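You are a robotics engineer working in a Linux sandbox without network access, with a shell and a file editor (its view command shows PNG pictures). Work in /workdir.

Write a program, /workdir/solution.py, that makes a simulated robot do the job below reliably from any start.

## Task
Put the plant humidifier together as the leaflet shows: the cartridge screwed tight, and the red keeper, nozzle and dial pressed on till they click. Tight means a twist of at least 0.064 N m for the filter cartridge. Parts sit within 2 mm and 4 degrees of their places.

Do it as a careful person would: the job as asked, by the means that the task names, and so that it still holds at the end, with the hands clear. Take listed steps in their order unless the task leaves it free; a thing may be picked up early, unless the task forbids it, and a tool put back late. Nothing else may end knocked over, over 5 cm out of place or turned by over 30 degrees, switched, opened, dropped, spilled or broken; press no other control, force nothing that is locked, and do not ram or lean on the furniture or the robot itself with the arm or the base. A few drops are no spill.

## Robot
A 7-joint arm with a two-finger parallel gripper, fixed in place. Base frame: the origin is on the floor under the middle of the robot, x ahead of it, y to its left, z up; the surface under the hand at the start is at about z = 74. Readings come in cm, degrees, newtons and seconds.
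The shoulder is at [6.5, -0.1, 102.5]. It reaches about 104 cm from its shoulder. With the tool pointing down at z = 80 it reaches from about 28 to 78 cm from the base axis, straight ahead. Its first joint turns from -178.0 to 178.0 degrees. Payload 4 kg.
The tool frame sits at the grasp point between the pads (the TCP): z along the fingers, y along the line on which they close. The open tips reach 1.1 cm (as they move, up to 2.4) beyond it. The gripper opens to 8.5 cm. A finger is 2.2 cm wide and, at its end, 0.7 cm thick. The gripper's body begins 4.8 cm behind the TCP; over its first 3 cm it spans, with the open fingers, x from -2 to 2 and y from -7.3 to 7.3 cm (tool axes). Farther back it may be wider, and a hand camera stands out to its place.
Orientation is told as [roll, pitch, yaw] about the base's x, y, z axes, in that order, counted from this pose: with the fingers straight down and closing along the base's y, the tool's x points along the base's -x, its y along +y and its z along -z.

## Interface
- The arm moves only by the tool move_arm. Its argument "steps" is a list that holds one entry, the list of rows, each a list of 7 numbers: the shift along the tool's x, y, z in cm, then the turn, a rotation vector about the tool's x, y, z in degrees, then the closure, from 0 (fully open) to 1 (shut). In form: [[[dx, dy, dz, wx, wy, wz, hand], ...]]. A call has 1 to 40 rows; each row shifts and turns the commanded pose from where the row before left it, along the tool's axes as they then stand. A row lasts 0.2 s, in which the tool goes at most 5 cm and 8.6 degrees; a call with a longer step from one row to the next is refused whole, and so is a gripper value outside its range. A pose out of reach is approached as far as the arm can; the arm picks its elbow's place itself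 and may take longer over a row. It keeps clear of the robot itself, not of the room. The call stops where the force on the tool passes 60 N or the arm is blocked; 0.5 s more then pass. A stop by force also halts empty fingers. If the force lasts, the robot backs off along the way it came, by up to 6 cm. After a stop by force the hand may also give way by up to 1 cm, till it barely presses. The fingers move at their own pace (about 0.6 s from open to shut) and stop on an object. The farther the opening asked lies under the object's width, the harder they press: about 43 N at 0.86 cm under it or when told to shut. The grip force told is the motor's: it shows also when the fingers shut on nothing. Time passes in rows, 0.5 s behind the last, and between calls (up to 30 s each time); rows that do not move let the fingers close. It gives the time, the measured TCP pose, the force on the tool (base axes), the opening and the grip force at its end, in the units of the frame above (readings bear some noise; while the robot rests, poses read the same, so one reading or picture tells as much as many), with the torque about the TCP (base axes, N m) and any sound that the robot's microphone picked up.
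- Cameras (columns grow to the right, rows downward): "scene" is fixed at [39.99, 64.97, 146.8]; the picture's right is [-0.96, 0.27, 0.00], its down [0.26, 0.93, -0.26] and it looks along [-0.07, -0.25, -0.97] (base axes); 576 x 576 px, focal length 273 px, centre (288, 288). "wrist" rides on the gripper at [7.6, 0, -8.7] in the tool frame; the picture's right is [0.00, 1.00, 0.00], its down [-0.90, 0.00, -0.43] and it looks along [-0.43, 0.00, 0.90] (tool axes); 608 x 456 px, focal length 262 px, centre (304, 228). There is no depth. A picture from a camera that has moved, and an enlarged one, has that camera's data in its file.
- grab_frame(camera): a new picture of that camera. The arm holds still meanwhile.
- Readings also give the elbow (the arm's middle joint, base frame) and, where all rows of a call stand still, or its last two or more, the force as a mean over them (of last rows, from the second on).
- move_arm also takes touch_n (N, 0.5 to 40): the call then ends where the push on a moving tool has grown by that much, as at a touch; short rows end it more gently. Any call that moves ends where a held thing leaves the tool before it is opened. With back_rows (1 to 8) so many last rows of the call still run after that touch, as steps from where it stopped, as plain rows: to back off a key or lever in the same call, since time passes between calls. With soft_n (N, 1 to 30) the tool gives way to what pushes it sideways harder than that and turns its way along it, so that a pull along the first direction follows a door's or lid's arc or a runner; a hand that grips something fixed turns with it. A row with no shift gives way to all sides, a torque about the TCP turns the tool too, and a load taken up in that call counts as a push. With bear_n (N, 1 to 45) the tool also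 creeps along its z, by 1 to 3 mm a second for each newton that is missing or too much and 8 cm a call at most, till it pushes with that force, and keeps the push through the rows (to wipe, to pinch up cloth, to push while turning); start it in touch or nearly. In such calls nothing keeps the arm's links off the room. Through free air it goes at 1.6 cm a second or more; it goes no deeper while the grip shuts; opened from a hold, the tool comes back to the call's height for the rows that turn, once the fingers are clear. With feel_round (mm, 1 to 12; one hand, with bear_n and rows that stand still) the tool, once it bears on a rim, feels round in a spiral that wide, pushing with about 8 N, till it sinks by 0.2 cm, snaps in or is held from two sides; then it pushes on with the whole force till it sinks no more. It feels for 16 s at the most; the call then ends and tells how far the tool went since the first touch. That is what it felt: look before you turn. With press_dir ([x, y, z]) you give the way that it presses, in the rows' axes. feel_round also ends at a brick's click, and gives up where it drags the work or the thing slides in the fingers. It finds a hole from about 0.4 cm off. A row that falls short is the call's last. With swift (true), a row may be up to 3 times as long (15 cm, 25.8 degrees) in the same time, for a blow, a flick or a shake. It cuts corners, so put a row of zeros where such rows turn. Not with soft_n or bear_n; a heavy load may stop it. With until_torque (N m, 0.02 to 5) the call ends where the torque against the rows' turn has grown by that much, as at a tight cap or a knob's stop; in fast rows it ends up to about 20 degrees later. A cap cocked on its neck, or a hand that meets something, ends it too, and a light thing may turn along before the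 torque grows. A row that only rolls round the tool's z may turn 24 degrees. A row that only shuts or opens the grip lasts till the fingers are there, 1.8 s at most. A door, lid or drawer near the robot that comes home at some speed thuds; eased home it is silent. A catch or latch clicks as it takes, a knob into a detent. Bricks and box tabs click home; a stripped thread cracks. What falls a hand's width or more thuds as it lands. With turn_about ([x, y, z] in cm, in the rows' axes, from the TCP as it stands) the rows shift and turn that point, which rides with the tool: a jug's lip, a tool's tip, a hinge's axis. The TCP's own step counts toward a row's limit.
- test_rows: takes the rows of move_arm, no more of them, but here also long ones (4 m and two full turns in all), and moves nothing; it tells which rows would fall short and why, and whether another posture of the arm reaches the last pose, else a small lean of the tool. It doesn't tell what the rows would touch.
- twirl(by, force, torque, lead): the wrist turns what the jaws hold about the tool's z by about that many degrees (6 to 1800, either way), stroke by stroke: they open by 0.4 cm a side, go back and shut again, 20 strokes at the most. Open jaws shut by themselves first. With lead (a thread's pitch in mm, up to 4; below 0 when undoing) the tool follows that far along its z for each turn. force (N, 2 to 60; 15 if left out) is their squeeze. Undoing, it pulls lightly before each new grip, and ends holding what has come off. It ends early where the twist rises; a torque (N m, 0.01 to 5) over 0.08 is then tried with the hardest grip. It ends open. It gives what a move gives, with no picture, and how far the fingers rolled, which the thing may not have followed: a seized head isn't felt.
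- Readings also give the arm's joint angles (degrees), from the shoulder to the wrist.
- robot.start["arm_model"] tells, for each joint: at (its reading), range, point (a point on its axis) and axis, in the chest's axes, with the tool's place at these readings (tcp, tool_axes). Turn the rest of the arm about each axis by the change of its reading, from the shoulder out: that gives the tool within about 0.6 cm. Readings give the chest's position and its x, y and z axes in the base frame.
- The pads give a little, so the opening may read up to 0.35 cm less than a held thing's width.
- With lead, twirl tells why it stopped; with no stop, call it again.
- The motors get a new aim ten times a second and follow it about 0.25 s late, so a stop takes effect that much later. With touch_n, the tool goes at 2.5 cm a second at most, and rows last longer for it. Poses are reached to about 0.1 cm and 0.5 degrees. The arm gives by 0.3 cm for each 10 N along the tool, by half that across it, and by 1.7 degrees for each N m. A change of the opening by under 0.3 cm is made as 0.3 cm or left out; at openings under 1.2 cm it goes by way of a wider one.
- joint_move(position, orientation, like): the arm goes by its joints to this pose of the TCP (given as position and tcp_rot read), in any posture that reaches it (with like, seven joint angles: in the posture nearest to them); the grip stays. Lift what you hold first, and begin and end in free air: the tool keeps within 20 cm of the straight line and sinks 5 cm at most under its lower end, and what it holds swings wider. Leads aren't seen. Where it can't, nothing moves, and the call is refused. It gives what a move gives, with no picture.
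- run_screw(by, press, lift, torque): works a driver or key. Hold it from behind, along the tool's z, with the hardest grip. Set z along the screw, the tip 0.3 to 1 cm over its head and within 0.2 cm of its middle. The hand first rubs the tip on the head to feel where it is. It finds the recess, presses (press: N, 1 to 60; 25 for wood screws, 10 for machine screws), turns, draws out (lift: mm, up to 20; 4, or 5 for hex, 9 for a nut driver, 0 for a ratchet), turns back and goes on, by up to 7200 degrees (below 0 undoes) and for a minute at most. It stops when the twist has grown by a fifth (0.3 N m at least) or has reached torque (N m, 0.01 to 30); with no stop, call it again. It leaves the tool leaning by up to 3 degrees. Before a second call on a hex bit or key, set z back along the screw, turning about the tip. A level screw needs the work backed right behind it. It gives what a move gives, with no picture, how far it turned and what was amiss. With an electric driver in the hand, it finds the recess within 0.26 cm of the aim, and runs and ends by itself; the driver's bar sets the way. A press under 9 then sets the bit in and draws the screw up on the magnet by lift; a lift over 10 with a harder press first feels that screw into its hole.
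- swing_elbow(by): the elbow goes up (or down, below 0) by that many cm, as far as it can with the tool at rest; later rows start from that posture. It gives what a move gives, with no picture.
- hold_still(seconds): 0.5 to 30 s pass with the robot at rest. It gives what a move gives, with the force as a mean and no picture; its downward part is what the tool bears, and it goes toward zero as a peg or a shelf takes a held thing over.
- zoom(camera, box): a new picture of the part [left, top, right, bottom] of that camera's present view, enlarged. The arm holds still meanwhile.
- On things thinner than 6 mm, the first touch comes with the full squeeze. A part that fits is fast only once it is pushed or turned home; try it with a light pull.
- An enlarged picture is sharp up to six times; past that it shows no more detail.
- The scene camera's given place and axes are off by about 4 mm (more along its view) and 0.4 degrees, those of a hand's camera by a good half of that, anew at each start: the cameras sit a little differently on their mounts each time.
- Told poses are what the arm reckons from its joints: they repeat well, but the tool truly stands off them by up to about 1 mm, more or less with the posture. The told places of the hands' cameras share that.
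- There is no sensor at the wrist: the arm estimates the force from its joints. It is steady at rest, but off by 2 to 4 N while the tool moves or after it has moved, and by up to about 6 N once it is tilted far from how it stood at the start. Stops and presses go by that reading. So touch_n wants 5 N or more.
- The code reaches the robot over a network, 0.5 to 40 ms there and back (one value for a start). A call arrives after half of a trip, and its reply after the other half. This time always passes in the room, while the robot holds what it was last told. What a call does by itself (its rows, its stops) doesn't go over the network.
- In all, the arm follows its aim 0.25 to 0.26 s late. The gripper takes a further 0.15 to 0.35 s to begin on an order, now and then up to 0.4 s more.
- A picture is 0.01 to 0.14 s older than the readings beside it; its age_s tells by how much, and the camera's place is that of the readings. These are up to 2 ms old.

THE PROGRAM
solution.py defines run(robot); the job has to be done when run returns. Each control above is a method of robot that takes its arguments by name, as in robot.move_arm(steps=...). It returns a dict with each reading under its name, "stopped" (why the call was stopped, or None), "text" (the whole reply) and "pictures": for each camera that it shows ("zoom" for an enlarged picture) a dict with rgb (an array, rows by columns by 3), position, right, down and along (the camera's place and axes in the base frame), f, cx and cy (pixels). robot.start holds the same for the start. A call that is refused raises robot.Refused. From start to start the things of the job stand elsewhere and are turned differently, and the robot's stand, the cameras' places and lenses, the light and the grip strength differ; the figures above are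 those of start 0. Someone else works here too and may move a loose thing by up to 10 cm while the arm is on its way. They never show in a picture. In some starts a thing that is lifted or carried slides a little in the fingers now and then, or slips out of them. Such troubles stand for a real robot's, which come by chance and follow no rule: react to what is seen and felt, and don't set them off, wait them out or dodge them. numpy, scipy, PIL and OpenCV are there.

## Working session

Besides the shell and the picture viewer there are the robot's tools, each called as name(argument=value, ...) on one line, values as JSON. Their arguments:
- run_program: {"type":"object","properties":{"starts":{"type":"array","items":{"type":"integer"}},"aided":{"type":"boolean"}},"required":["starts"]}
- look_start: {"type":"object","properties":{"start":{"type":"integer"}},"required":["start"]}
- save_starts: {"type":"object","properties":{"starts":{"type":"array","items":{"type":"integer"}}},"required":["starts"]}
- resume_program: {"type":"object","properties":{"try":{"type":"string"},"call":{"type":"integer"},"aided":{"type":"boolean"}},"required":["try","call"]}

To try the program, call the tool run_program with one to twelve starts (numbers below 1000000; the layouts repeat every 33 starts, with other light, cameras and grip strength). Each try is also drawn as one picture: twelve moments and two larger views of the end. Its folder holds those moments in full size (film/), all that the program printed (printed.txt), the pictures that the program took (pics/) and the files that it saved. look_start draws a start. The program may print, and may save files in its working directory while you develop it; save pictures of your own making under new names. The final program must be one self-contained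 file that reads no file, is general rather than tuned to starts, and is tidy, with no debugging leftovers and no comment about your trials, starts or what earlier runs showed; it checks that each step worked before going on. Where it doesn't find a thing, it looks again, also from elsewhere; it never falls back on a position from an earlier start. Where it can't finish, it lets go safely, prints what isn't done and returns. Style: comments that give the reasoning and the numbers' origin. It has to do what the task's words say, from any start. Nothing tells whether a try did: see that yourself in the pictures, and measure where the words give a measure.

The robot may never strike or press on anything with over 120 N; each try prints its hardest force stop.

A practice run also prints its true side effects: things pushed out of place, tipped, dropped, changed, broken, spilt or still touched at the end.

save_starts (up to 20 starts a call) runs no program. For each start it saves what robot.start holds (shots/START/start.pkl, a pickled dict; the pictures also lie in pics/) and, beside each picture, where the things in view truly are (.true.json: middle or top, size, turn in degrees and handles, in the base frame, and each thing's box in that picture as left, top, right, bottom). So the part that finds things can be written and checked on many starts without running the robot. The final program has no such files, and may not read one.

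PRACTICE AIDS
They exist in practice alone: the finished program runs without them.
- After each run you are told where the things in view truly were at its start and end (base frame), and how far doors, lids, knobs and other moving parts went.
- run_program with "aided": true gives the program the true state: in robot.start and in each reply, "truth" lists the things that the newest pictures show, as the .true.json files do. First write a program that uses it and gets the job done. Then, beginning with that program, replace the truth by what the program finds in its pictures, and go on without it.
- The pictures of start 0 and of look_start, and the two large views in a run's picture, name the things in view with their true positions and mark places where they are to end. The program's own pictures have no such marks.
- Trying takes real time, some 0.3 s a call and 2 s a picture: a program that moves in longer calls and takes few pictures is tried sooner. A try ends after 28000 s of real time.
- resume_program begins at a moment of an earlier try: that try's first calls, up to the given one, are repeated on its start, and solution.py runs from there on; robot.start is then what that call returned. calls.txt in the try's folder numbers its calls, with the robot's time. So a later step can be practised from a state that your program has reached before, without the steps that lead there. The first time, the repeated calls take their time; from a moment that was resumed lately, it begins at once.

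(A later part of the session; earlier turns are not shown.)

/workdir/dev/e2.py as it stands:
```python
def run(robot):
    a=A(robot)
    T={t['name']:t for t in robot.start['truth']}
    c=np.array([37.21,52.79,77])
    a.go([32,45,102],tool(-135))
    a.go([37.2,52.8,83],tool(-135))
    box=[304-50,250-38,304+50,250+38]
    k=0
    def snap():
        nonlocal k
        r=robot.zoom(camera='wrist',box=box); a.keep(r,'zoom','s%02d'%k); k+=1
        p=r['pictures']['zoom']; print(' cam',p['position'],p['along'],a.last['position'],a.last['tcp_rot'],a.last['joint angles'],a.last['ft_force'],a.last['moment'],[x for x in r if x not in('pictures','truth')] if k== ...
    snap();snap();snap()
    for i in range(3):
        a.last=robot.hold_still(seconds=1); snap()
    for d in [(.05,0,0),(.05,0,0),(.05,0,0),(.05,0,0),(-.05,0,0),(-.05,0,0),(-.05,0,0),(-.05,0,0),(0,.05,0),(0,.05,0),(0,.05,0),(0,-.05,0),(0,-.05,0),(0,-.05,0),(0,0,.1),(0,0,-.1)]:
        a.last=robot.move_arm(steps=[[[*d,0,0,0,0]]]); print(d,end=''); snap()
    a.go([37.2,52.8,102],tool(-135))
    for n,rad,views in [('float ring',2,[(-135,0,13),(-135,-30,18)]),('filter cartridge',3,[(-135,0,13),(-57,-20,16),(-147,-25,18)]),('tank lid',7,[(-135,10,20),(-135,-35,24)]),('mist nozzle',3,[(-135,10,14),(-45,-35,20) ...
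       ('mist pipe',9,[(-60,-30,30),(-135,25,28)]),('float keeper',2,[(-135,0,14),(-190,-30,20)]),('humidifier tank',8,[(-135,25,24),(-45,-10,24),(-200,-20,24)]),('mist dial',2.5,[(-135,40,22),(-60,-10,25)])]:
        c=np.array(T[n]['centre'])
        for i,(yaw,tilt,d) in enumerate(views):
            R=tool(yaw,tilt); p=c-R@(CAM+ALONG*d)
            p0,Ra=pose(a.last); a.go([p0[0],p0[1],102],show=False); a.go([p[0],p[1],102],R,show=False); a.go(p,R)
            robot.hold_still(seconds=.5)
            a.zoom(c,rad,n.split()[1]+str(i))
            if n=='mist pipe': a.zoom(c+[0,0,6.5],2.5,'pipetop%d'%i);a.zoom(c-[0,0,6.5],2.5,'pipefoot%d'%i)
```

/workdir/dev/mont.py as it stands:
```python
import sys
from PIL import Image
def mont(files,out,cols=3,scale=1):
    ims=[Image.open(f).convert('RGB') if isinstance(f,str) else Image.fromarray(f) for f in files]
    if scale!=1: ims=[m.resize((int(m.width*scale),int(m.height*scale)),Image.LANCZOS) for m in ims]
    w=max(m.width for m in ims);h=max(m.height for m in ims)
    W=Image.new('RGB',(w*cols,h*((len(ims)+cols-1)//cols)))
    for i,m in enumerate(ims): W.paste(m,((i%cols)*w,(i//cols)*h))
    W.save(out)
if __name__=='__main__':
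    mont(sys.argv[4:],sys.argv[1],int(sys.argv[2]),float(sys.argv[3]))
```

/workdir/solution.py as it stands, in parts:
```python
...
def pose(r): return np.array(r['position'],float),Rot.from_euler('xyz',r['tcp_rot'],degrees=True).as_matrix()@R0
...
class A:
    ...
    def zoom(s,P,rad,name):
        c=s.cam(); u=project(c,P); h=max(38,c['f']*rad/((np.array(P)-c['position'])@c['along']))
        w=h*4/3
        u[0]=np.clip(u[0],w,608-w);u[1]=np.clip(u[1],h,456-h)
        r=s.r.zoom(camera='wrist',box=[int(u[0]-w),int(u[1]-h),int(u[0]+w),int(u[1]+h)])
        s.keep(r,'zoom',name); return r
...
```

View /workdir/v/a.png

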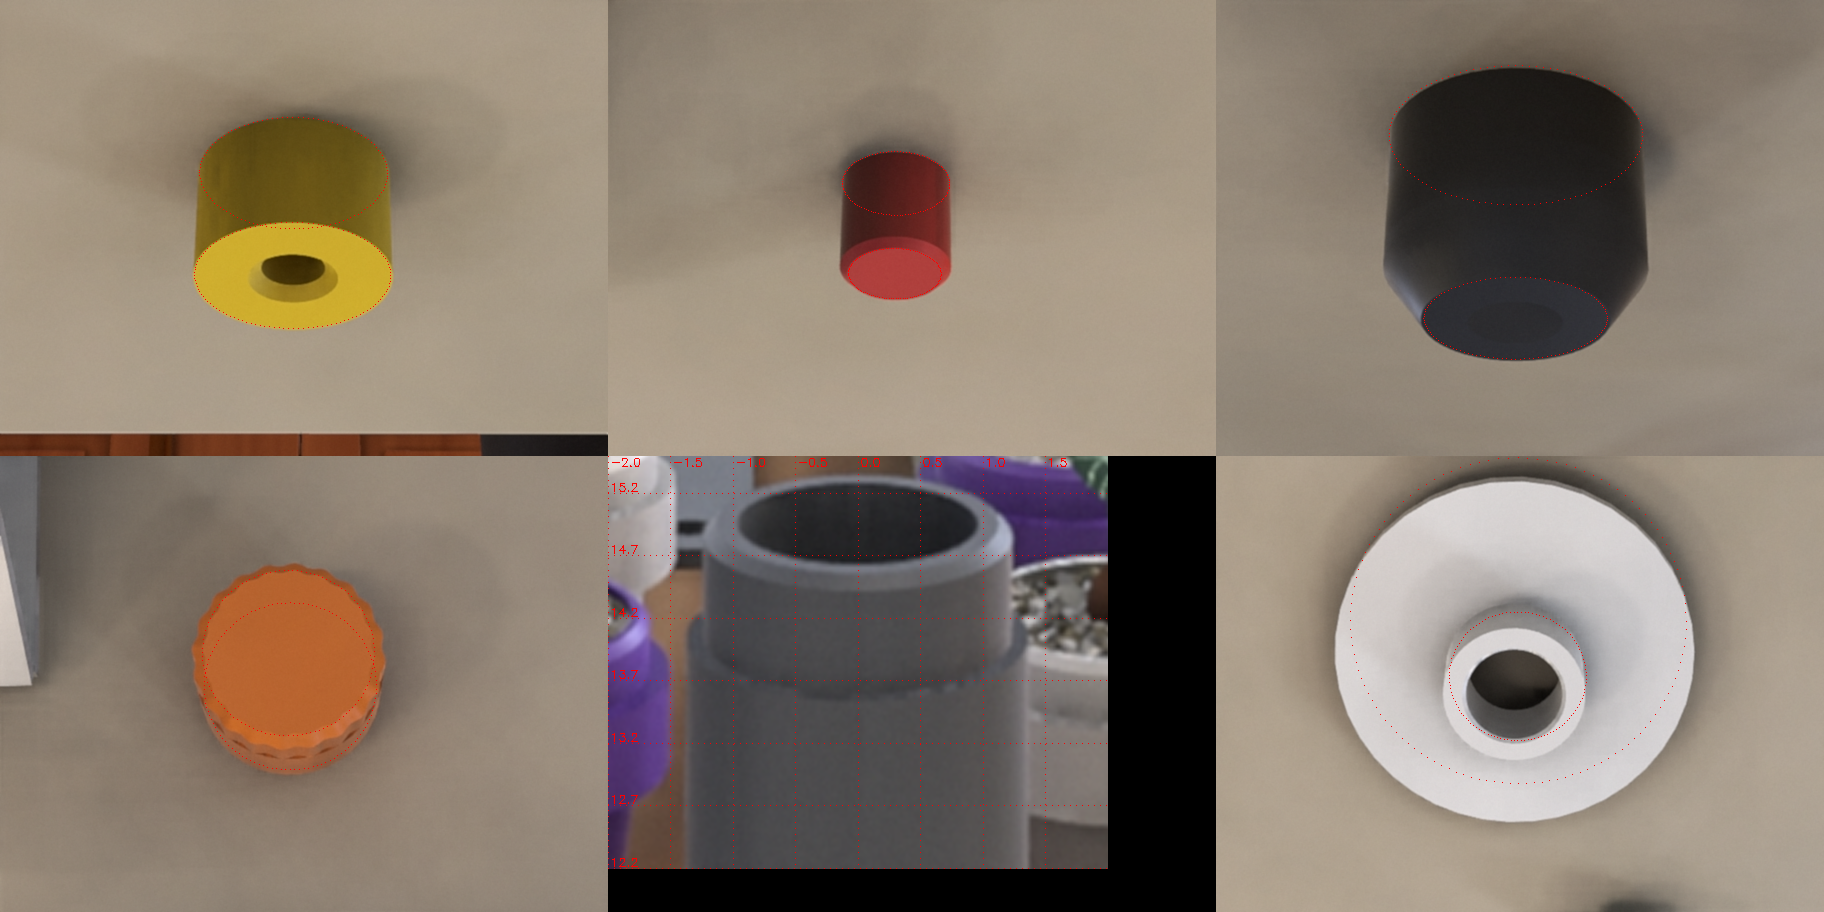

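```bash
cd /workdir
mkdir -p src && cat > src/10_geometry.py <<'EOF'
import cv2
import numpy as np
from scipy import ndimage
from scipy.optimize import least_squares
from scipy.spatial.transform import Rotation

# --------------------------------------------------------------------------
# Poses and the arm's reach. Lengths are in cm, angles in degrees. A pose is
# (point, matrix whose columns are the axes), in the base frame.
# --------------------------------------------------------------------------

X, Y, Z = np.eye(3)
ROT_ZERO = np.diag([-1.0, 1.0, -1.0])    # the tool's axes where tcp_rot reads 0
SHOULDER = np.array([6.0, 0.0, 102.5])   # this and the lengths: from arm_model
UPPER_ARM, FOREARM, WRIST_TO_TCP = 42.1, 31.4, 31.0
STRETCH = 72.0                           # 1.5 short of straight, where the arm is singular


class Trouble(Exception):
    """Something did not work; the text says what."""


def norm(v):
    return np.linalg.norm(v, axis=-1)


def unit(v):
    return v / np.maximum(norm(v), 1e-9)[..., None]


def wrap(angle):
    return (angle + 180.0) % 360.0 - 180.0


def azimuth(v):
    return np.degrees(np.arctan2(v[1], v[0]))


def level(angle):
    """The horizontal unit vector with that azimuth."""
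    return np.array([np.cos(np.radians(angle)), np.sin(np.radians(angle)), 0.0])


def turn(vector):
    """The rotation matrix of a rotation vector in degrees."""
    return cv2.Rodrigues(np.radians(np.asarray(vector, float)))[0]


def turn_between(start, end):
    """The rotation vector that takes start to end, in start's own axes."""
    return Rotation.from_matrix(start.T @ end).as_rotvec(degrees=True)


def angle_between(a, b):
    return np.degrees(np.arccos(np.clip(unit(a) @ unit(b), -1.0, 1.0)))


def axes_along(axis):
    """Some right-handed axes whose z is the given one."""
    x = unit(np.cross(Y if abs(axis[1]) < 0.9 else X, axis))
    return np.column_stack([x, np.cross(axis, x), axis])


def hand_axes(heading, tilt):
    """Tool axes with a level closing line and the camera's side towards heading.

    With a positive tilt the fingers point that way too and the camera rises.
    """
    return turn(Z * heading) @ np.diag([1.0, -1.0, -1.0]) @ turn(Y * tilt)


def heading_and_tilt(axes):
    heading = azimuth(axes[:, 1]) + 90.0
    return heading, np.degrees(np.arctan2(axes[:, 2] @ level(heading), -axes[2, 2]))


def outward(point):
    """The azimuth of a point as seen from the shoulder."""
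    return azimuth(point - SHOULDER)


def posture(point, axes):
    """Joint angles for a pose with the elbow on top, or None if it is out of reach."""
    to_wrist = point - WRIST_TO_TCP * axes[:, 2] - SHOULDER
    span = norm(to_wrist)
    # Nearer than 27 the elbow meets its 145 degree limit; over the base, joint 1 spins.
    if not 27.0 < span < STRETCH or norm(to_wrist[:2]) < 15.0:
        return None
    bend = 180.0 - np.degrees(np.arccos(
        (UPPER_ARM ** 2 + FOREARM ** 2 - span ** 2) / (2 * UPPER_ARM * FOREARM)))
    lean = angle_between(to_wrist, Z) - np.degrees(np.arccos(
        (UPPER_ARM ** 2 + span ** 2 - FOREARM ** 2) / (2 * UPPER_ARM * span)))
    swing = azimuth(to_wrist)
    wrist = (turn(Z * swing) @ turn(Y * (lean + bend))).T @ axes
    pitch = angle_between(wrist[:, 2], Z)
    roll = azimuth(wrist[:, 2])
    if abs(roll) > 90.0:
        roll, pitch = wrap(roll + 180.0), -pitch
    spin = azimuth(((turn(Z * roll) @ turn(Y * pitch)).T @ wrist)[:, 0]) + 180.0
    if abs(pitch) > 112.0 or abs(wrap(spin)) > 160.0:    # the limits are 117 and 175
        return None
    return np.array([swing, lean, 0.0, bend, -roll, pitch, -wrap(spin)])


def strain(joints):
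    """A cost from 0 to about 1 for postures near a limit or a singularity."""
    return (max(0.0, 45.0 - joints[3]) / 50.0 + max(0.0, 25.0 - abs(joints[5])) / 50.0
            + max(0.0, abs(joints[4]) - 45.0) / 150.0 + (abs(joints[6]) / 250.0) ** 2)


def between(start, end, share):
    """A pose on the way between two poses.

    The point goes round the shoulder's vertical, and the hand turns the way that
    keeps its camera off the robot's side, where the last joint has its stop.
    """
    both = []
    for point, axes in (start, end):
        heading, tilt = heading_and_tilt(axes)
        roll = turn_between(hand_axes(heading, tilt), axes)
        away = outward(point)
        both.append([away, norm((point - SHOULDER)[:2]), point[2],
                     wrap(heading - away), tilt, *roll])
    away, radius, z, heading, tilt, *roll = np.array(both).T @ [1.0 - share, share]
    point = SHOULDER * [1, 1, 0] + radius * level(away) + z * Z
    return point, hand_axes(away + heading, tilt) @ turn(roll)


def poses_along(start, end, step, step_angle):
    """Poses after start up to end, no more than the given steps apart."""
    probe = [between(start, end, s) for s in np.linspace(0.0, 1.0, 5)]
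    steps = 4 * max(max(norm(b[0] - a[0]) / step, norm(turn_between(a[1], b[1])) / step_angle)
                    for a, b in zip(probe, probe[1:]))
    count = max(1, int(np.ceil(steps)))
    return [between(start, end, (i + 1) / count) for i in range(count)]


# --------------------------------------------------------------------------
# The hand's shape, as balls (x, y, z, radius) in the tool frame. The figures
# are from the robot's description and from pictures of the hand.
# --------------------------------------------------------------------------

WIDEST = 8.5
CAMERA_AT = np.array([7.58, 0.0, -8.85])
CAMERA_PITCH = 25.5                      # so with this tilt the camera looks straight down
CAMERA_AXES = np.column_stack([Y, turn(-Y * CAMERA_PITCH) @ -X, turn(-Y * CAMERA_PITCH) @ Z])


def tip_reach(opening):
    """How far the tips stand beyond the TCP: they swing on links 5.7 long."""
    return 1.1 + 0.95 * (np.sqrt(5.68 ** 2 - (opening / 2 - 0.54) ** 2) - 4.3)


def hand_balls(opening):
    inner, tip = opening / 2, tip_reach(opening)
    knuckle = (5.6 + 0.08 * opening, -6.5 - 0.29 * opening)
    bars = []    # (x, from (y, z), to (y, z), radius, number of balls)
    for x in (-0.77, -0.26, 0.26, 0.77):
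        bars.append((x, (inner + 0.33, tip - 0.33), (inner + 0.33, tip - 3.6), 0.35, 6))
    for x in (-1, 1):
        bars += [(0.4 * x, (inner + 0.9, tip - 1.1), (inner + 0.9, tip - 4.0), 0.45, 4),
                 (1.35 * x, (inner + 0.7, tip - 4.6), (1.3, -8.0), 0.65, 5),
                 (0.8 * x, (inner + 2.5, tip - 5.1), knuckle, 0.7, 5)]
    bars += [(0.0, (0.8, -6.4), (2.8, -8.3), 1.6, 3),          # palm
             (-4.4, (1.1, -9.0), (1.1, -11.4), 1.3, 3),        # box opposite the camera
             (6.3, (1.2, -15.6), (3.2, -15.6), 2.1, 2)]        # housing behind the camera
    half = np.array([[x, y, z, radius] for x, a, b, radius, count in bars
                     for y, z in np.linspace(a, b, count)])
    middle = [[8.1, 0, -9.9, 2.2], [5.0, 0, -12.0, 1.0], [0, 0, -13.0, 4.0]]    # camera, coupling
    middle += [[0, 0, z, 4.8] for z in (-17.0, -21.0, -26.0, -31.0)]            # wrist
    return np.vstack([half, half * [1, -1, 1, 1], middle])


def placed(balls, pose):
    return np.column_stack([pose[0] + balls[:, :3] @ pose[1].T, balls[:, 3]])


# --------------------------------------------------------------------------
# Obstacles: each gives the distance from points to it, below 0 inside.
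# --------------------------------------------------------------------------

def outside(excess):
    """The distance to a block, from how far a point lies beyond its faces on each axis."""
    return norm(np.maximum(excess, 0.0)) + np.minimum(excess.max(axis=-1), 0.0)


def tube(foot, axis, inner, outer, low, high):
    def distance(points):
        along = (points - foot) @ axis
        radius = norm(points - foot - along[:, None] * axis)
        across = np.maximum(radius - outer, inner - radius) if inner else radius - outer
        return outside(np.column_stack([across, np.maximum(along - high, low - along)]))
    return distance


def block(middle, axes, half_sizes):
    return lambda points: outside(np.abs((points - middle) @ axes) - half_sizes)


def clearance(balls, obstacles):
    return min((float(np.min(distance(balls[:, :3]) - balls[:, 3])) for distance in obstacles),
               default=np.inf)
EOF
cat > dev/t_ik.py <<'EOF'
exec(open('../src/10_geometry.py').read())
np.set_printoptions(suppress=True,precision=1)
def P(p,e): return np.array(p,float),Rotation.from_euler('xyz',e,degrees=True).as_matrix()@ROT_ZERO
print(posture(*P([14.77,43.57,100.96],[0,0,0])),[77.4, 20.3, -1.4, 88.2, 0.5, 71.3, 101.1])
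print(posture(*P([42,58.05,112],[.6,80.1,-124.3])),[61.2, 23.9, 1.0, 114.7, -8.1, -38.9, 5.1])
print(posture(np.array([51.72,45.52,78.91]),hand_axes(45,10)),[44.1, 53.1, -1.4, 72.6, 1.6, 44.3, -1.1])
print(posture(np.array([32.34,57.55,88.26]),hand_axes(135,-20)),[79.2, 61.2, 18.7, 39.6, 1.9, 88.9, 65.9])
import pickle
m=pickle.load(open('../shots/1/start.pkl','rb'))['arm_model']
def fk(q):
    R=np.eye(3);t=np.zeros(3)
    for a,p,ax,qq in zip(m['at'],m['point'],m['axis'],q):
        r=turn(np.array(ax)*(qq-a)); p=np.array(p); t=t+R@(p-r@p); R=R@r
    return t+R@np.array(m['tcp'])+[0,0,102.48],R@np.array(m['tool_axes']).T
rng=np.random.default_rng(0)
for i in range(12):
    p=np.array([45,30,80.])+rng.normal(size=3)*[8,8,3];R=hand_axes(rng.uniform(-180,180),rng.uniform(-40,60));q=posture(p,R)
    if q is not None: a,b=fk(q);print(q,a-p,turn_between(R,b))
print(CAMERA_AXES,len(hand_balls(3)),[round(tip_reach(w),2) for w in (0,1.4,2.2,3.5,5,8.5)])
for s in range(20):
    st=pickle.load(open(f'../shots/{s}/start.pkl','rb'));c=st['pictures']['scene'];p=c['position']+c['along']*(74-c['position'][2])/c['along'][2]
    import json
    T=[t for t in json.load(open(f'../shots/{s}/pics/000_scene.true.json'))['things'] if any(k in t['name'] for k in('humid','float','mist','tank','filter'))]
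    az=[outward(np.array(t['centre'])) for t in T];print(s,round(outward(p)),round(min(az)),round(max(az)),end=' | ')
EOF
cd dev && python3 t_ik.py
```

```text
[ 78.6  20.4   0.   88.2  -0.   71.4 101.4] [77.4, 20.3, -1.4, 88.2, 0.5, 71.3, 101.1]
[ 60.7  24.    0.  114.7  -8.8 -39.2   6. ] [61.2, 23.9, 1.0, 114.7, -8.1, -38.9, 5.1]
[44.9 53.1  0.  72.7 -0.  44.2  0.2] [44.1, 53.1, -1.4, 72.6, 1.6, 44.3, -1.1]
[73.8 61.   0.  39.2 17.4 89.8 59.6] [79.2, 61.2, 18.7, 39.6, 1.9, 88.9, 65.9]
[ 27.2  68.5   0.   45.3 -14.4 105.  159.9] [-0.   0.1  0. ] [-0.  0. -0.]
[ 62.   46.1   0.  119.5 -56.1 -44.4  14.9] [-0.1  0.1 -0.1] [-0. -0.  0.]
[  39.3   36.6    0.   110.1    3.8   34.1 -114.5] [-0.1  0.1 -0. ] [-0. -0.  0.]
[ 45.7  42.2   0.  106.6 -15.4  10.2  22. ] [-0.1  0.1 -0. ] [-0. -0.  0.]
[ 19.1  39.3   0.  122.2 -86.9  18.3 131.6] [-0.   0.1 -0. ] [ 0. -0.  0.]
[ 36.1  32.8   0.  120.7 -26.9  19.3  68.5] [-0.1  0.1 -0. ] [ 0. -0.  0.]
[ 32.9  40.3   0.   99.9   5.8  37.7 118.9] [-0.1  0.1 -0. ] [0. 0. 0.]
[  55.    39.4    0.    90.2   -1.    50.1 -112.8] [-0.1  0.1 -0. ] [-0. -0.  0.]
[ 21.6  40.2   0.  109.4 -70.3  32.1 -56.5] [-0.   0.1 -0. ] [-0.  0.  0.]
[[ 0.  -0.9 -0.4]
 [ 1.   0.   0. ]
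 [ 0.  -0.4  0.9]] 127 [np.float64(2.39), np.float64(2.41), np.float64(2.38), np.float64(2.29), np.float64(2.08), np.float64(1.1)]
0 58 31 74 | 1 25 19 57 | 2 43 36 74 | 3 67 18 61 | 4 60 19 54 | 5 27 17 66 | 6 36 30 80 | 7 45 29 67 | 8 35 20 78 | 9 46 27 83 | 10 44 26 63 | 11 48 28 63 | 12 36 16 69 | 13 11 14 59 | 14 57 36 76 | 15 19 -22 42 | 16 45 33 69 | 17 39 12 64 | 18 58 23 65 | 19 62 32 67 | 
```

```bash
cd /workdir && python3 - <<'EOF'
s=open('src/10_geometry.py').read()
a=s.index('def outside(excess)'); b=s.index('def clearance')
s=s[:a]+'''def block(middle, axes, half_sizes):
    def distance(points):
        excess = np.abs((points - middle) @ axes) - half_sizes
        return norm(np.maximum(excess, 0.0)) + np.minimum(excess.max(axis=-1), 0.0)
    return distance


'''+s[b:]
open('src/10_geometry.py','w').write(s)
EOF
cat > src/20_parts.py <<'EOF'


# --------------------------------------------------------------------------
# The kit. Every part is turned about its own z, with z = 0 at its foot. The
# outlines (radius, height) were measured in pictures of the parts.
# --------------------------------------------------------------------------

class Solid:
    """A solid of revolution; marks are further circles that show on its surface."""

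    CELL = 0.02

    def __init__(self, outline, marks=(), at=(0.0, 0.0, 0.0)):
        self.outline, self.at = np.array(outline, float), np.array(at, float)
        self.circles = [c for c in (*outline, *marks) if c[0] > 0]
        self.radius, self.height = self.outline.max(axis=0)
        self.corner = np.array([-self.radius, self.outline[:, 1].min()]) - 1.0
        size = (np.array([self.radius, self.height]) + 1.0 - self.corner) / self.CELL
        filled = np.zeros(size[::-1].astype(int) + 1, np.uint8)
        for side in (1, -1):
            corners = np.rint((self.outline * [side, 1] - self.corner) / self.CELL)
            cv2.fillPoly(filled, [corners.astype(np.int32)], 1)
        self.field = self.CELL * (ndimage.distance_transform_edt(1 - filled)
                                  - ndimage.distance_transform_edt(filled))

    def distance(self, points):
        points = points - self.at
        cell = (np.stack([norm(points[..., :2]), points[..., 2]], -1) - self.corner) / self.CELL
        known = np.clip(cell, 0, np.array(self.field.shape[::-1]) - 1)
        index = np.rint(known).astype(int)
        return self.field[index[..., 1], index[..., 0]] + self.CELL * norm(cell - known)

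    def edges(self, eye):
        """Points and tangents of the circles, and of the flanks as seen from the eye."""
        points, tangents = [], []
        for radius, z in self.circles:
            angles = np.linspace(0, 360, int(16 + 22 * np.sqrt(radius) + 8 * radius), False)
            points += [radius * level(a) + z * Z for a in angles]
            tangents += [level(a + 90) for a in angles]
        eye = eye - self.at
        for (r0, z0), (r1, z1) in zip(self.outline, self.outline[1:]):
            if z1 - z0 < 0.4:
                continue
            grazing = (r0 + (r1 - r0) / (z1 - z0) * (eye[2] - z0)) / max(norm(eye[:2]), 1e-6)
            if abs(grazing) >= 1:
                continue
            for side in (-1, 1):
                ray = level(azimuth(eye) + side * np.degrees(np.arccos(grazing)))
                ends = np.array([r0 * ray + z0 * Z, r1 * ray + z1 * Z])
                count = int(4 + 5 * (z1 - z0))
                points += list(np.linspace(*ends, count + 2)[1:-1])
                tangents += [unit(ends[1] - ends[0])] * count
        return np.array(points) + self.at, np.array(tangents)


class Part:
    """A part's shape and, once it has been seen, its pose."""

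    def __init__(self, name, colour, solids, waist=None, band=None):
        self.name, self.colour, self.solids = name, colour, solids
        self.waist, self.band = waist, band    # the width and the heights it is gripped at
        self.radius, self.height = solids[0].radius, solids[0].height
        self.pose = None
        self.fitted = False

    def obstacle(self, pose=None):
        foot, axes = pose or self.pose

        def distance(points):
            local = (points - foot) @ axes
            return np.min([solid.distance(local) for solid in self.solids], axis=0)
        return distance

    def edges(self, pose, eye):
        """Edge points and tangents in the part's own frame."""
        found = [solid.edges((eye - pose[0]) @ pose[1]) for solid in self.solids]
        return np.vstack([f[0] for f in found]), np.vstack([f[1] for f in found])

    def balls(self):
        """Balls that line the part's outside, in its own frame."""
        balls = []
        for solid in self.solids:
            size = min(0.5, solid.radius)
            for z in np.linspace(size, solid.height - size, 2 + int(solid.height / 2.5)):
                wall = solid.outline[np.abs(solid.outline[:, 1] - z) < solid.height, 0].max()
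                for angle in np.linspace(0, 360, int(4 + 4 * wall), False):
                    balls.append([*(solid.at + (wall - size) * level(angle) + z * Z), size])
        return np.array(balls)

    def point(self, local):
        return self.pose[0] + self.pose[1] @ np.asarray(local, float)

    @property
    def middle(self):
        return self.point(Z * self.height / 2)

    @property
    def axis(self):
        return self.pose[1][:, 2]


# Places in the base's frame, whose x points at the control box.
FLOOR, LEDGE = 3.3, 4.3
POST = np.array([0.0, 3.2, 0.0])
STUD = np.array([0.0, -3.2, 0.0])
SPINDLE = np.array([8.9, 0.0, 0.0])
BOX_TOP = 2.6


def make_kit():
    base = Part("base", "white", [
        Solid([(0, 0), (6, 0), (6, 5.08), (5.92, 5.2), (5.72, 5.2), (5.54, 4.98), (5.54, LEDGE),
               (5, LEDGE), (5, FLOOR), (1.1, FLOOR), (1.1, 4.1), (0.94, 4.28), (0, 4.28)],
              marks=[(0.7, 4.29)]),
        Solid([(0, FLOOR), (0.3, FLOOR), (0.3, 5.2), (0.24, 5.2), (0.24, 5.9), (0.13, 6), (0, 6)],
              at=POST),
        Solid([(0, FLOOR), (0.41, FLOOR), (0.41, 4.1), (0.31, 4.27), (0, 4.27)], at=STUD),
        Solid([(0, BOX_TOP), (0.3, BOX_TOP), (0.3, 3.5), (0.2, 3.6), (0, 3.6)],
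              marks=[(1.5, BOX_TOP), (1.64, BOX_TOP)], at=SPINDLE)], 2.2, (3.5, 4.1))
    others = [
        Part("float ring", "yellow", [Solid(
            [(0.5, 0), (1.1, 0), (1.1, 1.4), (0.5, 1.4), (0.38, 1.28), (0.38, 0.12)])],
            2.2, (0.3, 1.4)),
        Part("keeper", "red", [Solid(
            [(0.35, 0), (0.7, 0), (0.7, 1.3), (0.6, 1.4), (0, 1.4), (0, 0.9), (0.25, 0.9),
             (0.25, 0.1)])], 1.4, (0.3, 1.3)),
        Part("cartridge", "teal", [Solid(
            [(0.57, 0), (1.25, 0), (1.25, 1.35), (1.29, 1.35), (1.29, 3.08), (1.17, 3.2), (0, 3.2),
             (0, 1.1), (0.42, 1.1), (0.42, 0.15)])], 2.6, (2.15, 3.1)),
        Part("tank", "blue", [Solid(
            [(1.45, 2.6), (5.1, 2.6), (5.1, 0), (5.5, 0), (5.5, 10), (5.22, 10), (5.09, 9.85),
             (5.09, 3), (1.77, 3), (1.77, 10), (1.57, 10), (1.45, 9.85)])], 3.55, (7.6, 10)),
        Part("pipe", "grey", [Solid(
            [(0.97, 0), (1.38, 0), (1.38, 14.1), (1.25, 14.1), (1.25, 14.88), (1.14, 15),
             (0.97, 15)])], 2.76, (11.8, 14.1)),
        Part("lid", "white", [Solid(
            [(1.48, 0), (5.05, 0), (5.05, 0.7), (5.5, 0.7), (5.5, 1.1), (2.1, 1.1), (2.1, 2.8),
             (1.48, 2.8)])], 4.2, (1.4, 2.8)),
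        Part("nozzle", "black", [Solid(
            [(1.4, 0), (1.7, 0), (1.7, 2), (1.15, 2.7), (0, 2.7), (0, 1), (1.27, 1),
             (1.27, 0.12)])], 3.4, (0.4, 2)),
        Part("dial", "orange", [Solid(
            [(0.42, 0), (1.25, 0), (1.25, 0.8), (1.28, 0.8), (1.28, 1.68), (1.16, 1.8), (0, 1.8),
             (0, 1.1), (0.31, 1.1), (0.31, 0.1)])], 2.6, (0.6, 1.7))]
    return {part.name: part for part in [base, *others]}


def control_box(pose):
    """The base's control box as an obstacle."""
    return block(pose[0] + pose[1] @ [8.2, 0.0, BOX_TOP / 2], pose[1], [2.6, 2.4, BOX_TOP / 2])
EOF
cat > src/30_vision.py <<'EOF'


# --------------------------------------------------------------------------
# Pictures, and fitting a part's edges to them
# --------------------------------------------------------------------------

def compose(outer, inner):
    return outer[0] + outer[1] @ inner[0], outer[1] @ inner[1]


def relative(outer, pose):
    """The pose in the frame of outer."""
    return (pose[0] - outer[0]) @ outer[1], outer[1].T @ pose[1]


def sample(image, pixels):
    """The image's values at pixel coordinates (a grid of them); 0 outside the image."""
    pixels = np.clip(pixels - 0.5, -9, 9999).astype(np.float32)
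    return cv2.remap(image, pixels[..., 0], pixels[..., 1], cv2.INTER_LINEAR)


class View:
    """A camera's pose and lens, with its picture and the hand as it stood then."""

    def __init__(self, picture, camera=None, hand=None, opening=WIDEST):
        self.rgb, self.f = picture.get("rgb"), picture["f"]
        self.centre = np.array([picture["cx"], picture["cy"]])
        self.camera = camera or (np.array(picture["position"]), np.column_stack(
            [picture["right"], picture["down"], picture["along"]]))
        self.hand, self.opening = hand, opening

    @property
    def eye(self):
        return self.camera[0]

    def project(self, points):
        local = (points - self.eye) @ self.camera[1]
        return self.centre + self.f * local[..., :2] / np.maximum(local[..., 2:], 1e-3)

    def on_level(self, pixels, z):
        """Where the rays through the pixels meet the height z."""
        flat = (np.asarray(pixels, float) - self.centre) / self.f
        rays = np.concatenate([flat, np.ones_like(flat[..., :1])], -1) @ self.camera[1].T
        return self.eye + rays * (z - self.eye[2]) / np.minimum(rays[..., 2:], -1e-3)

    def scale(self, point):
        """Pixels per cm at that point."""
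        return self.f / max((point - self.eye) @ self.camera[1][:, 2], 1.0)

    def framed(self, pixels, margin=0):
        size = np.array(self.rgb.shape[1::-1])
        return np.all((pixels > margin) & (pixels < size - margin), axis=-1)

    def behind_hand(self, points):
        balls = placed(hand_balls(self.opening), self.hand)
        rays, centres = unit(points - self.eye), balls[:, :3] - self.eye
        along = rays @ centres.T
        hit = (norm(centres) ** 2 - along ** 2 < balls[:, 3] ** 2) & (along > 0)
        hit &= (along < norm(points - self.eye)[:, None]) & (norm(centres) > balls[:, 3] + 0.5)
        return hit.any(axis=1)

    def smooth(self, blur):
        return cv2.GaussianBlur(self.rgb.astype(np.float32), (0, 0), blur)


def hidden(points, eye, obstacles, depth=0.05):
    """Which points lie behind an obstacle, found by stepping along their rays."""
    steps = np.concatenate([np.arange(0.1, 2.0, 0.1), np.arange(2.0, 18.0, 0.3)])
    steps = steps[steps < norm(points - eye).min()]
    probes = points[:, None] + unit(eye - points)[:, None] * steps[:, None]
    blocked = np.zeros(len(points), bool)
    for distance in obstacles:
        blocked |= (distance(probes) < -depth).any(axis=1)
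    return blocked


class Outline:
    """The edges of a part that a view should show, and their matches in the picture."""

    def __init__(self, view, part, pose, obstacles):
        self.view = view
        points, tangents = part.edges(pose, view.eye)
        world = pose[0] + points @ pose[1].T
        keep = view.framed(view.project(world), 4) & ~view.behind_hand(world)
        if keep.any():
            keep[keep] = ~hidden(world[keep], view.eye, [part.obstacle(pose), *obstacles])
        if keep.sum() < 20:
            raise Trouble(f"the {part.name} is out of sight")
        self.points, self.tangents = points[keep], tangents[keep]
        self.image = view.smooth(1.0)

    def pixels(self, pose):
        return self.view.project(pose[0] + self.points @ pose[1].T)

    def normals(self, pose):
        ahead = self.view.project(pose[0] + (self.points + 0.01 * self.tangents) @ pose[1].T)
        return unit(ahead - self.pixels(pose))[:, ::-1] * [1, -1]

    def search(self, pose, ways, span):
        """The pose, shifted by up to span along two ways, that lies best on the picture's edges."""
        scale = self.view.scale(pose[0] + pose[1] @ self.points.mean(axis=0))
        pitch = max(2.0, span * scale / 22)
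        image = self.view.smooth(0.7 * pitch)
        gain = (pitch / 8 / (image.mean(axis=2) + 25))[..., None]
        gx, gy = cv2.Sobel(image, -1, 1, 0) * gain, cv2.Sobel(image, -1, 0, 1) * gain
        tensor = np.dstack([(gx * gx).sum(2), (gx * gy).sum(2), (gy * gy).sum(2)])
        steps = np.arange(-span, span + 1e-6, pitch / scale)
        shifts = np.stack(np.meshgrid(steps, steps), -1).reshape(-1, 2) @ np.array(ways)
        some = slice(None, None, 1 + len(self.points) // 350)
        world = pose[0] + self.points[some] @ pose[1].T
        xx, xy, yy = np.moveaxis(sample(tensor, self.view.project(world + shifts[:, None])), -1, 0)
        nx, ny = self.normals(pose)[some].T
        across = xx * nx * nx + 2 * xy * nx * ny + yy * ny * ny
        # An edge counts as far as it runs the right way, and strong ones no more than clear ones.
        score = (across ** 2 / (xx + yy + 1e-9) / (across + 0.04 ** 2)) ** 2
        return pose[0] + shifts[np.argmax(score.mean(axis=1))], pose[1]

    def match(self, pose, window):
        """For each point, find the edge across it within so many pixels."""
        offsets = np.arange(-window - 1.0, window + 1.1, 0.5)
        pixels, self.normal = self.pixels(pose), self.normals(pose)
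        strips = sample(self.image, pixels[:, None] + offsets[:, None] * self.normal[:, None])
        slope = norm(strips[:, 2:] - strips[:, :-2]) / (strips.mean(axis=(1, 2)) + 25)[:, None]
        left, mid, right = slope[:, :-2], slope[:, 1:-1], slope[:, 2:]
        offsets = offsets[2:-2]
        strength = np.where((mid >= left) & (mid > right), mid ** 2 / (mid ** 2 + 0.025 ** 2), 0.0)
        best = np.arange(len(pixels)), np.argmax(strength * np.exp(-(offsets / window) ** 2), axis=1)
        bend = np.minimum((left - 2 * mid + right)[best], -1e-9)
        offset = offsets[best[1]] + np.clip(0.25 * (left - right)[best] / bend, -0.5, 0.5)
        self.found, self.weight = pixels + offset[:, None] * self.normal, strength[best]

    def misses(self, pose):
        return np.sum((self.pixels(pose) - self.found) * self.normal, axis=1)

    def support(self, pose):
        """The share of the outline that lies on a clear edge, to 1.5 pixels."""
        self.match(pose, 3.0)
        return float(np.mean(self.weight * (np.abs(self.misses(pose)) < 1.5)))


def fit(view, part, pose, shifts, turns=(), span=0.0, obstacles=(), pivot=None):
    """The pose near the given one at which the part matches the view, and its support.

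    shifts and turns are the ways in which it may move, each as long as the move to
    be expected. The first two shifts are searched over the span before refining.
    """
    if span:
        pose = Outline(view, part, pose, obstacles).search(pose, unit(np.array(shifts[:2])), span)
    outline = Outline(view, part, pose, obstacles)
    if pivot is None:
        pivot = pose[0] + pose[1][:, 2] * part.height / 2
    ways = np.array([[*s, 0, 0, 0] for s in shifts] + [[0, 0, 0, *t] for t in turns], float)

    def moved(amounts):
        shift, spin = np.split(amounts @ ways, 2)
        return pivot + shift + turn(spin) @ (pose[0] - pivot), turn(spin) @ pose[1]

    amounts = np.zeros(len(ways))
    for window in (7.0, 6.0, 4.5, 3.0, 3.0, 2.5):
        outline.match(moved(amounts), window)
        miss = outline.misses(moved(amounts))
        slope = np.column_stack([(outline.misses(moved(amounts + 0.01 * way)) - miss) / 0.01
                                 for way in np.eye(len(ways))])
        # Neighbouring points err together, so some ten of them count as one reading.
        weight = 0.1 * outline.weight / (1 + (2.5 * miss / window) ** 2) ** 2
        amounts -= np.linalg.solve(slope.T @ (weight[:, None] * slope) + np.eye(len(ways)),
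                                   slope.T @ (weight * miss) + amounts)
    return moved(amounts), outline.support(moved(amounts))
EOF
cat > src/50_arm.py <<'EOF'


# --------------------------------------------------------------------------
# The robot
# --------------------------------------------------------------------------

class Arm:
    """The robot's controls in terms of poses, with its latest readings."""

    def __init__(self, robot):
        self.robot = robot
        self.mount = (CAMERA_AT, CAMERA_AXES)    # the wrist camera in the tool frame
        self.lens = {k: robot.start["pictures"]["wrist"][k] for k in ("f", "cx", "cy")}
        self.heard = ""
        self.note(robot.start)
        self.aim = self.pose                     # rows count from the commanded pose
        self.asked = self.width

    def note(self, reply):
        self.reply, self.width = reply, reply["grip_width"]
        self.force = np.array(reply["ft_force"])
        axes = Rotation.from_euler("xyz", reply["tcp_rot"], degrees=True).as_matrix() @ ROT_ZERO
        self.pose = np.array(reply["position"]), axes
        self.heard += reply["text"].lower()
        log_reply(reply)  #DEV
        return reply["stopped"]

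    def call(self, control, **arguments):
        """Run a control that leaves the arm's aim wherever it ends."""
        log_call(control, arguments)  #DEV
        stopped = self.note(getattr(self.robot, control)(**arguments))
        self.aim = self.pose
        return stopped

    def follow(self, poses, **options):
        """Move through the poses, one row each; gives the reason if that was stopped."""
        closure = float(np.clip(1.0 - self.asked / WIDEST, 0.0, 1.0))
        for first in range(0, len(poses), 40):
            rows, last = [], self.aim
            for pose in poses[first:first + 40]:
                step = [*relative(last, pose)[0], *turn_between(last[1], pose[1])]
                rows.append([round(float(v), 5) for v in step] + [closure])
                last = pose
            stopped = self.call("move_arm", steps=[rows], **options)
            if stopped:
                return stopped
            if "bear_n" not in options:
                self.aim = last
        return None

    def shift(self, by, step=1.0, **options):
        """Move straight, by so much a row."""
        count = max(1, int(np.ceil(norm(by) / step)))
        point, axes = self.aim
        return self.follow([(point + by * (i + 1) / count, axes) for i in range(count)], **options)

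    def rest(self):
        """Let the arm settle: it creeps for about half a second after a call."""
        self.note(self.robot.hold_still(seconds=0.7))

    def trim(self, goal, within=0.05):
        """Steer by the readings onto a pose close by; the joints stick by about 0.1 cm."""
        for gain in (1.0, 1.0, 0.7, 0.7, 0.5):
            miss, twist = goal[0] - self.pose[0], turn_between(self.pose[1], goal[1])
            if norm(miss * [1, 1, 0.5]) < within and norm(twist[:2]) < 0.4:
                break
            twist *= norm(twist[:2]) > 0.3
            target = self.aim[0] + gain * miss, self.aim[1] @ turn(gain * twist)
            self.follow(poses_along(self.aim, target, 0.5, 2.0))
            self.rest()

    def jaws(self, opening):
        self.asked = float(np.clip(opening, 0.0, WIDEST))
        self.follow([self.aim])

    def jump(self, pose):
        """Go by the joints, into the posture with the elbow on top."""
        angles = Rotation.from_matrix(pose[1] @ ROT_ZERO.T).as_euler("xyz", degrees=True)
        return self.call("joint_move", position=pose[0].tolist(), orientation=angles.tolist(),
                         like=posture(*pose).tolist())

    def wrist_view(self, picture):
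        return View(picture, compose(self.pose, self.mount), self.pose, self.width)

    def snap(self):
        """The wrist camera's whole picture."""
        return self.wrist_view(self.robot.grab_frame(camera="wrist")["pictures"]["wrist"])

    def close_up(self, points, margin):
        """An enlarged wrist picture that shows the points with a margin in cm round them."""
        lens = self.wrist_view(self.lens)
        points = np.atleast_2d(points)
        pixels, size = lens.project(points), 2 * lens.centre
        need = np.ptp(pixels, axis=0) / 2 + margin * lens.scale(points.mean(axis=0))
        half = size / 2 * np.clip((2 * need / size).max(), 1 / 6, 1.0)    # sharp up to six times
        middle = np.clip((pixels.min(axis=0) + pixels.max(axis=0)) / 2, half, size - half)
        box = [int(round(v)) for v in (*(middle - half), *(middle + half))]
        return self.wrist_view(self.robot.zoom(camera="wrist", box=box)["pictures"]["zoom"])
EOF
cat > src/60_bench.py <<'EOF'


# --------------------------------------------------------------------------
# What stands on the bench, and ways through it
# --------------------------------------------------------------------------

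def within_reach(pose):
    """The pose, drawn towards the shoulder as far as the arm needs; None if that fails."""
    inward = -level(outward(pose[0]))
    for pull in np.arange(0.0, 30.0, 0.5):
        if posture(pose[0] + pull * inward, pose[1]) is not None:
            return pose[0] + pull * inward, pose[1]
    return None


class Bench:
    def __init__(self):
        self.top = 74.0    # the task's figure; measured later with the camera's mount
        self.kit = make_kit()
        self.boards = []
        self.clutter = []

    def table(self, points):
        return points[..., 2] - self.top

    def things(self, *skipped):
        """The parts and the leaflets, as obstacles."""
        found = [p for p in self.kit.values() if p.pose is not None and p not in skipped]
        boxes = [control_box(p.pose) for p in found if p.name == "base"]
        return [p.obstacle() for p in found] + boxes + self.boards

    def route(self, start, goal, balls, obstacles, margin, step):
        """Poses from start to goal: up, across and down, as low as keeps the margin."""
        def room(poses):
            return clearance(np.vstack([placed(balls, pose) for pose in poses]), obstacles)

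        # Close to its ends a way cannot be freer than they are.
        needs = [min(margin, room([start])) - 0.15, margin - 0.15, min(margin, room([goal])) - 0.15]
        for height in np.arange(max(start[0][2], goal[0][2]), self.top + 44.0, 2.0):
            tops = [within_reach((p[0] * [1, 1, 0] + height * Z, p[1])) for p in (start, goal)]
            if None in tops:
                continue
            corners, way = [start, *tops, goal], []
            for a, b, need in zip(corners, corners[1:], needs):
                leg = [within_reach(pose) for pose in poses_along(a, b, 1.0, 4.0)]
                if None in leg or room(leg) < need:
                    break
                leg = [within_reach(pose) or pose for pose in poses_along(a, b, step, 7.0)]
                way += [*leg, b, b]    # the arm lags, and would cut the corner without a pause
            else:
                return way[:-2]
        raise Trouble("no free way for the hand")

    def viewpoint(self, target, distance, opening, skipped=(), side=None, slant=0.0):
        """A free pose whose camera faces the target, from above or slanted from a side."""
        best = None
        obstacles, balls = [self.table, *self.things(), *self.clutter], hand_balls(opening)
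        eye = target + distance * (Z if side is None else turn(np.cross(Z, side) * slant) @ Z)
        if hidden(target[None], eye, self.things(*skipped), -0.7)[0] and side is not None:
            return None
        for heading in outward(target) + np.arange(-150, 151, 15):
            for tilt in np.arange(-10, 56, 5):
                axes = hand_axes(heading, tilt)
                pose = eye - axes @ CAMERA_AT, axes
                # Where the target would show: the fingers fill the picture's lower part.
                seen = unit((target - eye) @ axes @ CAMERA_AXES)
                joints = posture(*pose)
                if joints is None or seen[2] < 0.82 or seen[1] > 0.2:
                    continue
                cost = strain(joints) + 4 * (1 - seen[2])
                if (best is None or cost < best[0]) and clearance(placed(balls, pose), obstacles) > 2:
                    best = cost, pose
        return best and best[1]
EOF
cat > dev/devtools.py <<'EOF'


import pickle, time, os
from PIL import Image
np.set_printoptions(suppress=True, precision=2, linewidth=200)
VERBOSE = False
_known = {'stopped','text','t','position','tcp_rot','ft_force','moment','grip_width','grip_force','joint angles','elbow','chest position','chest axes','pictures','truth','arm_model',"joints allow a turn about the tool's z of"}
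def log_call(control, arguments):
    if VERBOSE: print('   >', control, {k: (len(v[0]) if k == 'steps' else v) for k, v in arguments.items()})
def log_reply(r):
    extra = {k: v for k, v in r.items() if k not in _known}
    if VERBOSE or extra or r['stopped']:
        print('   <', r['t'], r['position'], r['tcp_rot'], 'F', r['ft_force'], 'M', r['moment'], 'w', r['grip_width'], r['grip_force'], r['stopped'] or '', extra or '')
_count = [0]
def keep(view, name, **more):
    _count[0] += 1
    pickle.dump(dict(view={k: v for k, v in view.__dict__.items() if k in ('rgb','f','centre','camera','hand','opening')}, **more), open('k%03d_%s.pkl' % (_count[0], name.replace(' ', '_')), 'wb'))
TRUE = {'base':'humidifier base','float ring':'float ring','keeper':'float keeper','cartridge':'filter cartridge','tank':'humidifier tank','pipe':'mist pipe','lid':'tank lid','nozzle':'mist nozzle','dial':'mist dial'}
def true_pose(part, t):
    c = np.array(t['centre'], float)
    if part.name == 'base':
        axes = turn(Z * (t['yaw'] - 90)); return c - axes @ [2.4, 0, 3.0], axes
    axes = np.eye(3) if t['tilt'] == 0 else axes_along(level(t['yaw']))
    return c - axes[:, 2] * part.height / 2, axes
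EOF
cat > dev/build.sh <<'EOF'
#!/bin/bash
# build.sh [experiment.py]  -> dev build;  build.sh final -> clean build
cd /workdir
if [ "$1" = final ]; then cat src/*.py | grep -v '#DEV' > solution.py; else cat src/*.py dev/devtools.py ${1:+dev/$1} > solution.py; fi
python3 -m py_compile solution.py
EOF
chmod +x dev/build.sh
cat > dev/e4.py <<'EOF'
def run(robot):
    arm=Arm(robot); bench=Bench()
    T={t['name']:t for t in robot.start['truth']}
    sc=View(robot.start['pictures']['scene']); az=outward(sc.on_level(sc.centre,74))
    for i,d in enumerate((-40,-20,0,20,40)):
        axes=hand_axes(az+d,30); pose=SHOULDER*[1,1,0]+52*level(az+d)+Z*114-axes@CAMERA_AT,axes
        if i==0: arm.jump(pose)
        else: arm.follow(poses_along(arm.aim,pose,4,7))
        arm.rest(); r=robot.grab_frame(camera='wrist'); keep(arm.wrist_view(r['pictures']['wrist']),'survey')
        T.update({t['name']:t for t in r['truth']})
    for n,p in bench.kit.items(): p.pose=true_pose(p,T[TRUE[n]])
    pickle.dump(T,open('truth.pkl','wb'))
    def go(pose):
        t=time.time()
        way=bench.route(arm.aim,pose,hand_balls(arm.width),[bench.table,*bench.things()],2,3.5); t=time.time()-t
        arm.follow(way); arm.rest()
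        if norm(arm.pose[0]-pose[0])>.3 or abs(arm.reply['joint angles'][2])>30 or t>2: print('miss',arm.pose[0]-pose[0],arm.reply['joint angles'],posture(*pose),t)
    for n,p in bench.kit.items():
        c=p.point(Z*(p.height/2 if n not in('pipe','tank') else p.height-1))
        inn=-level(outward(c)); side=np.cross(Z,inn)
        views=[(None,0),(unit(inn+.5*side),32)]
        if n=='base': views+=[(unit(inn*.3-side),28),(-inn,15)]
        if n=='cartridge': views=[(None,0),(p.axis,30),(-p.axis,30)]
        for s,sl in views:
            pose=bench.viewpoint(c,22 if p.radius>3 else 20,8.5,(p,),s,sl)
            if pose is None: print('no view',n,s); continue
            try: go(pose)
            except Trouble as e: print(n,e); continue
            pts=placed(p.balls(),p.pose)[:,:3]
            keep(arm.close_up(pts,1.7),n)
EOF
dev/build.sh e4.py
```

```text
(no output)
```

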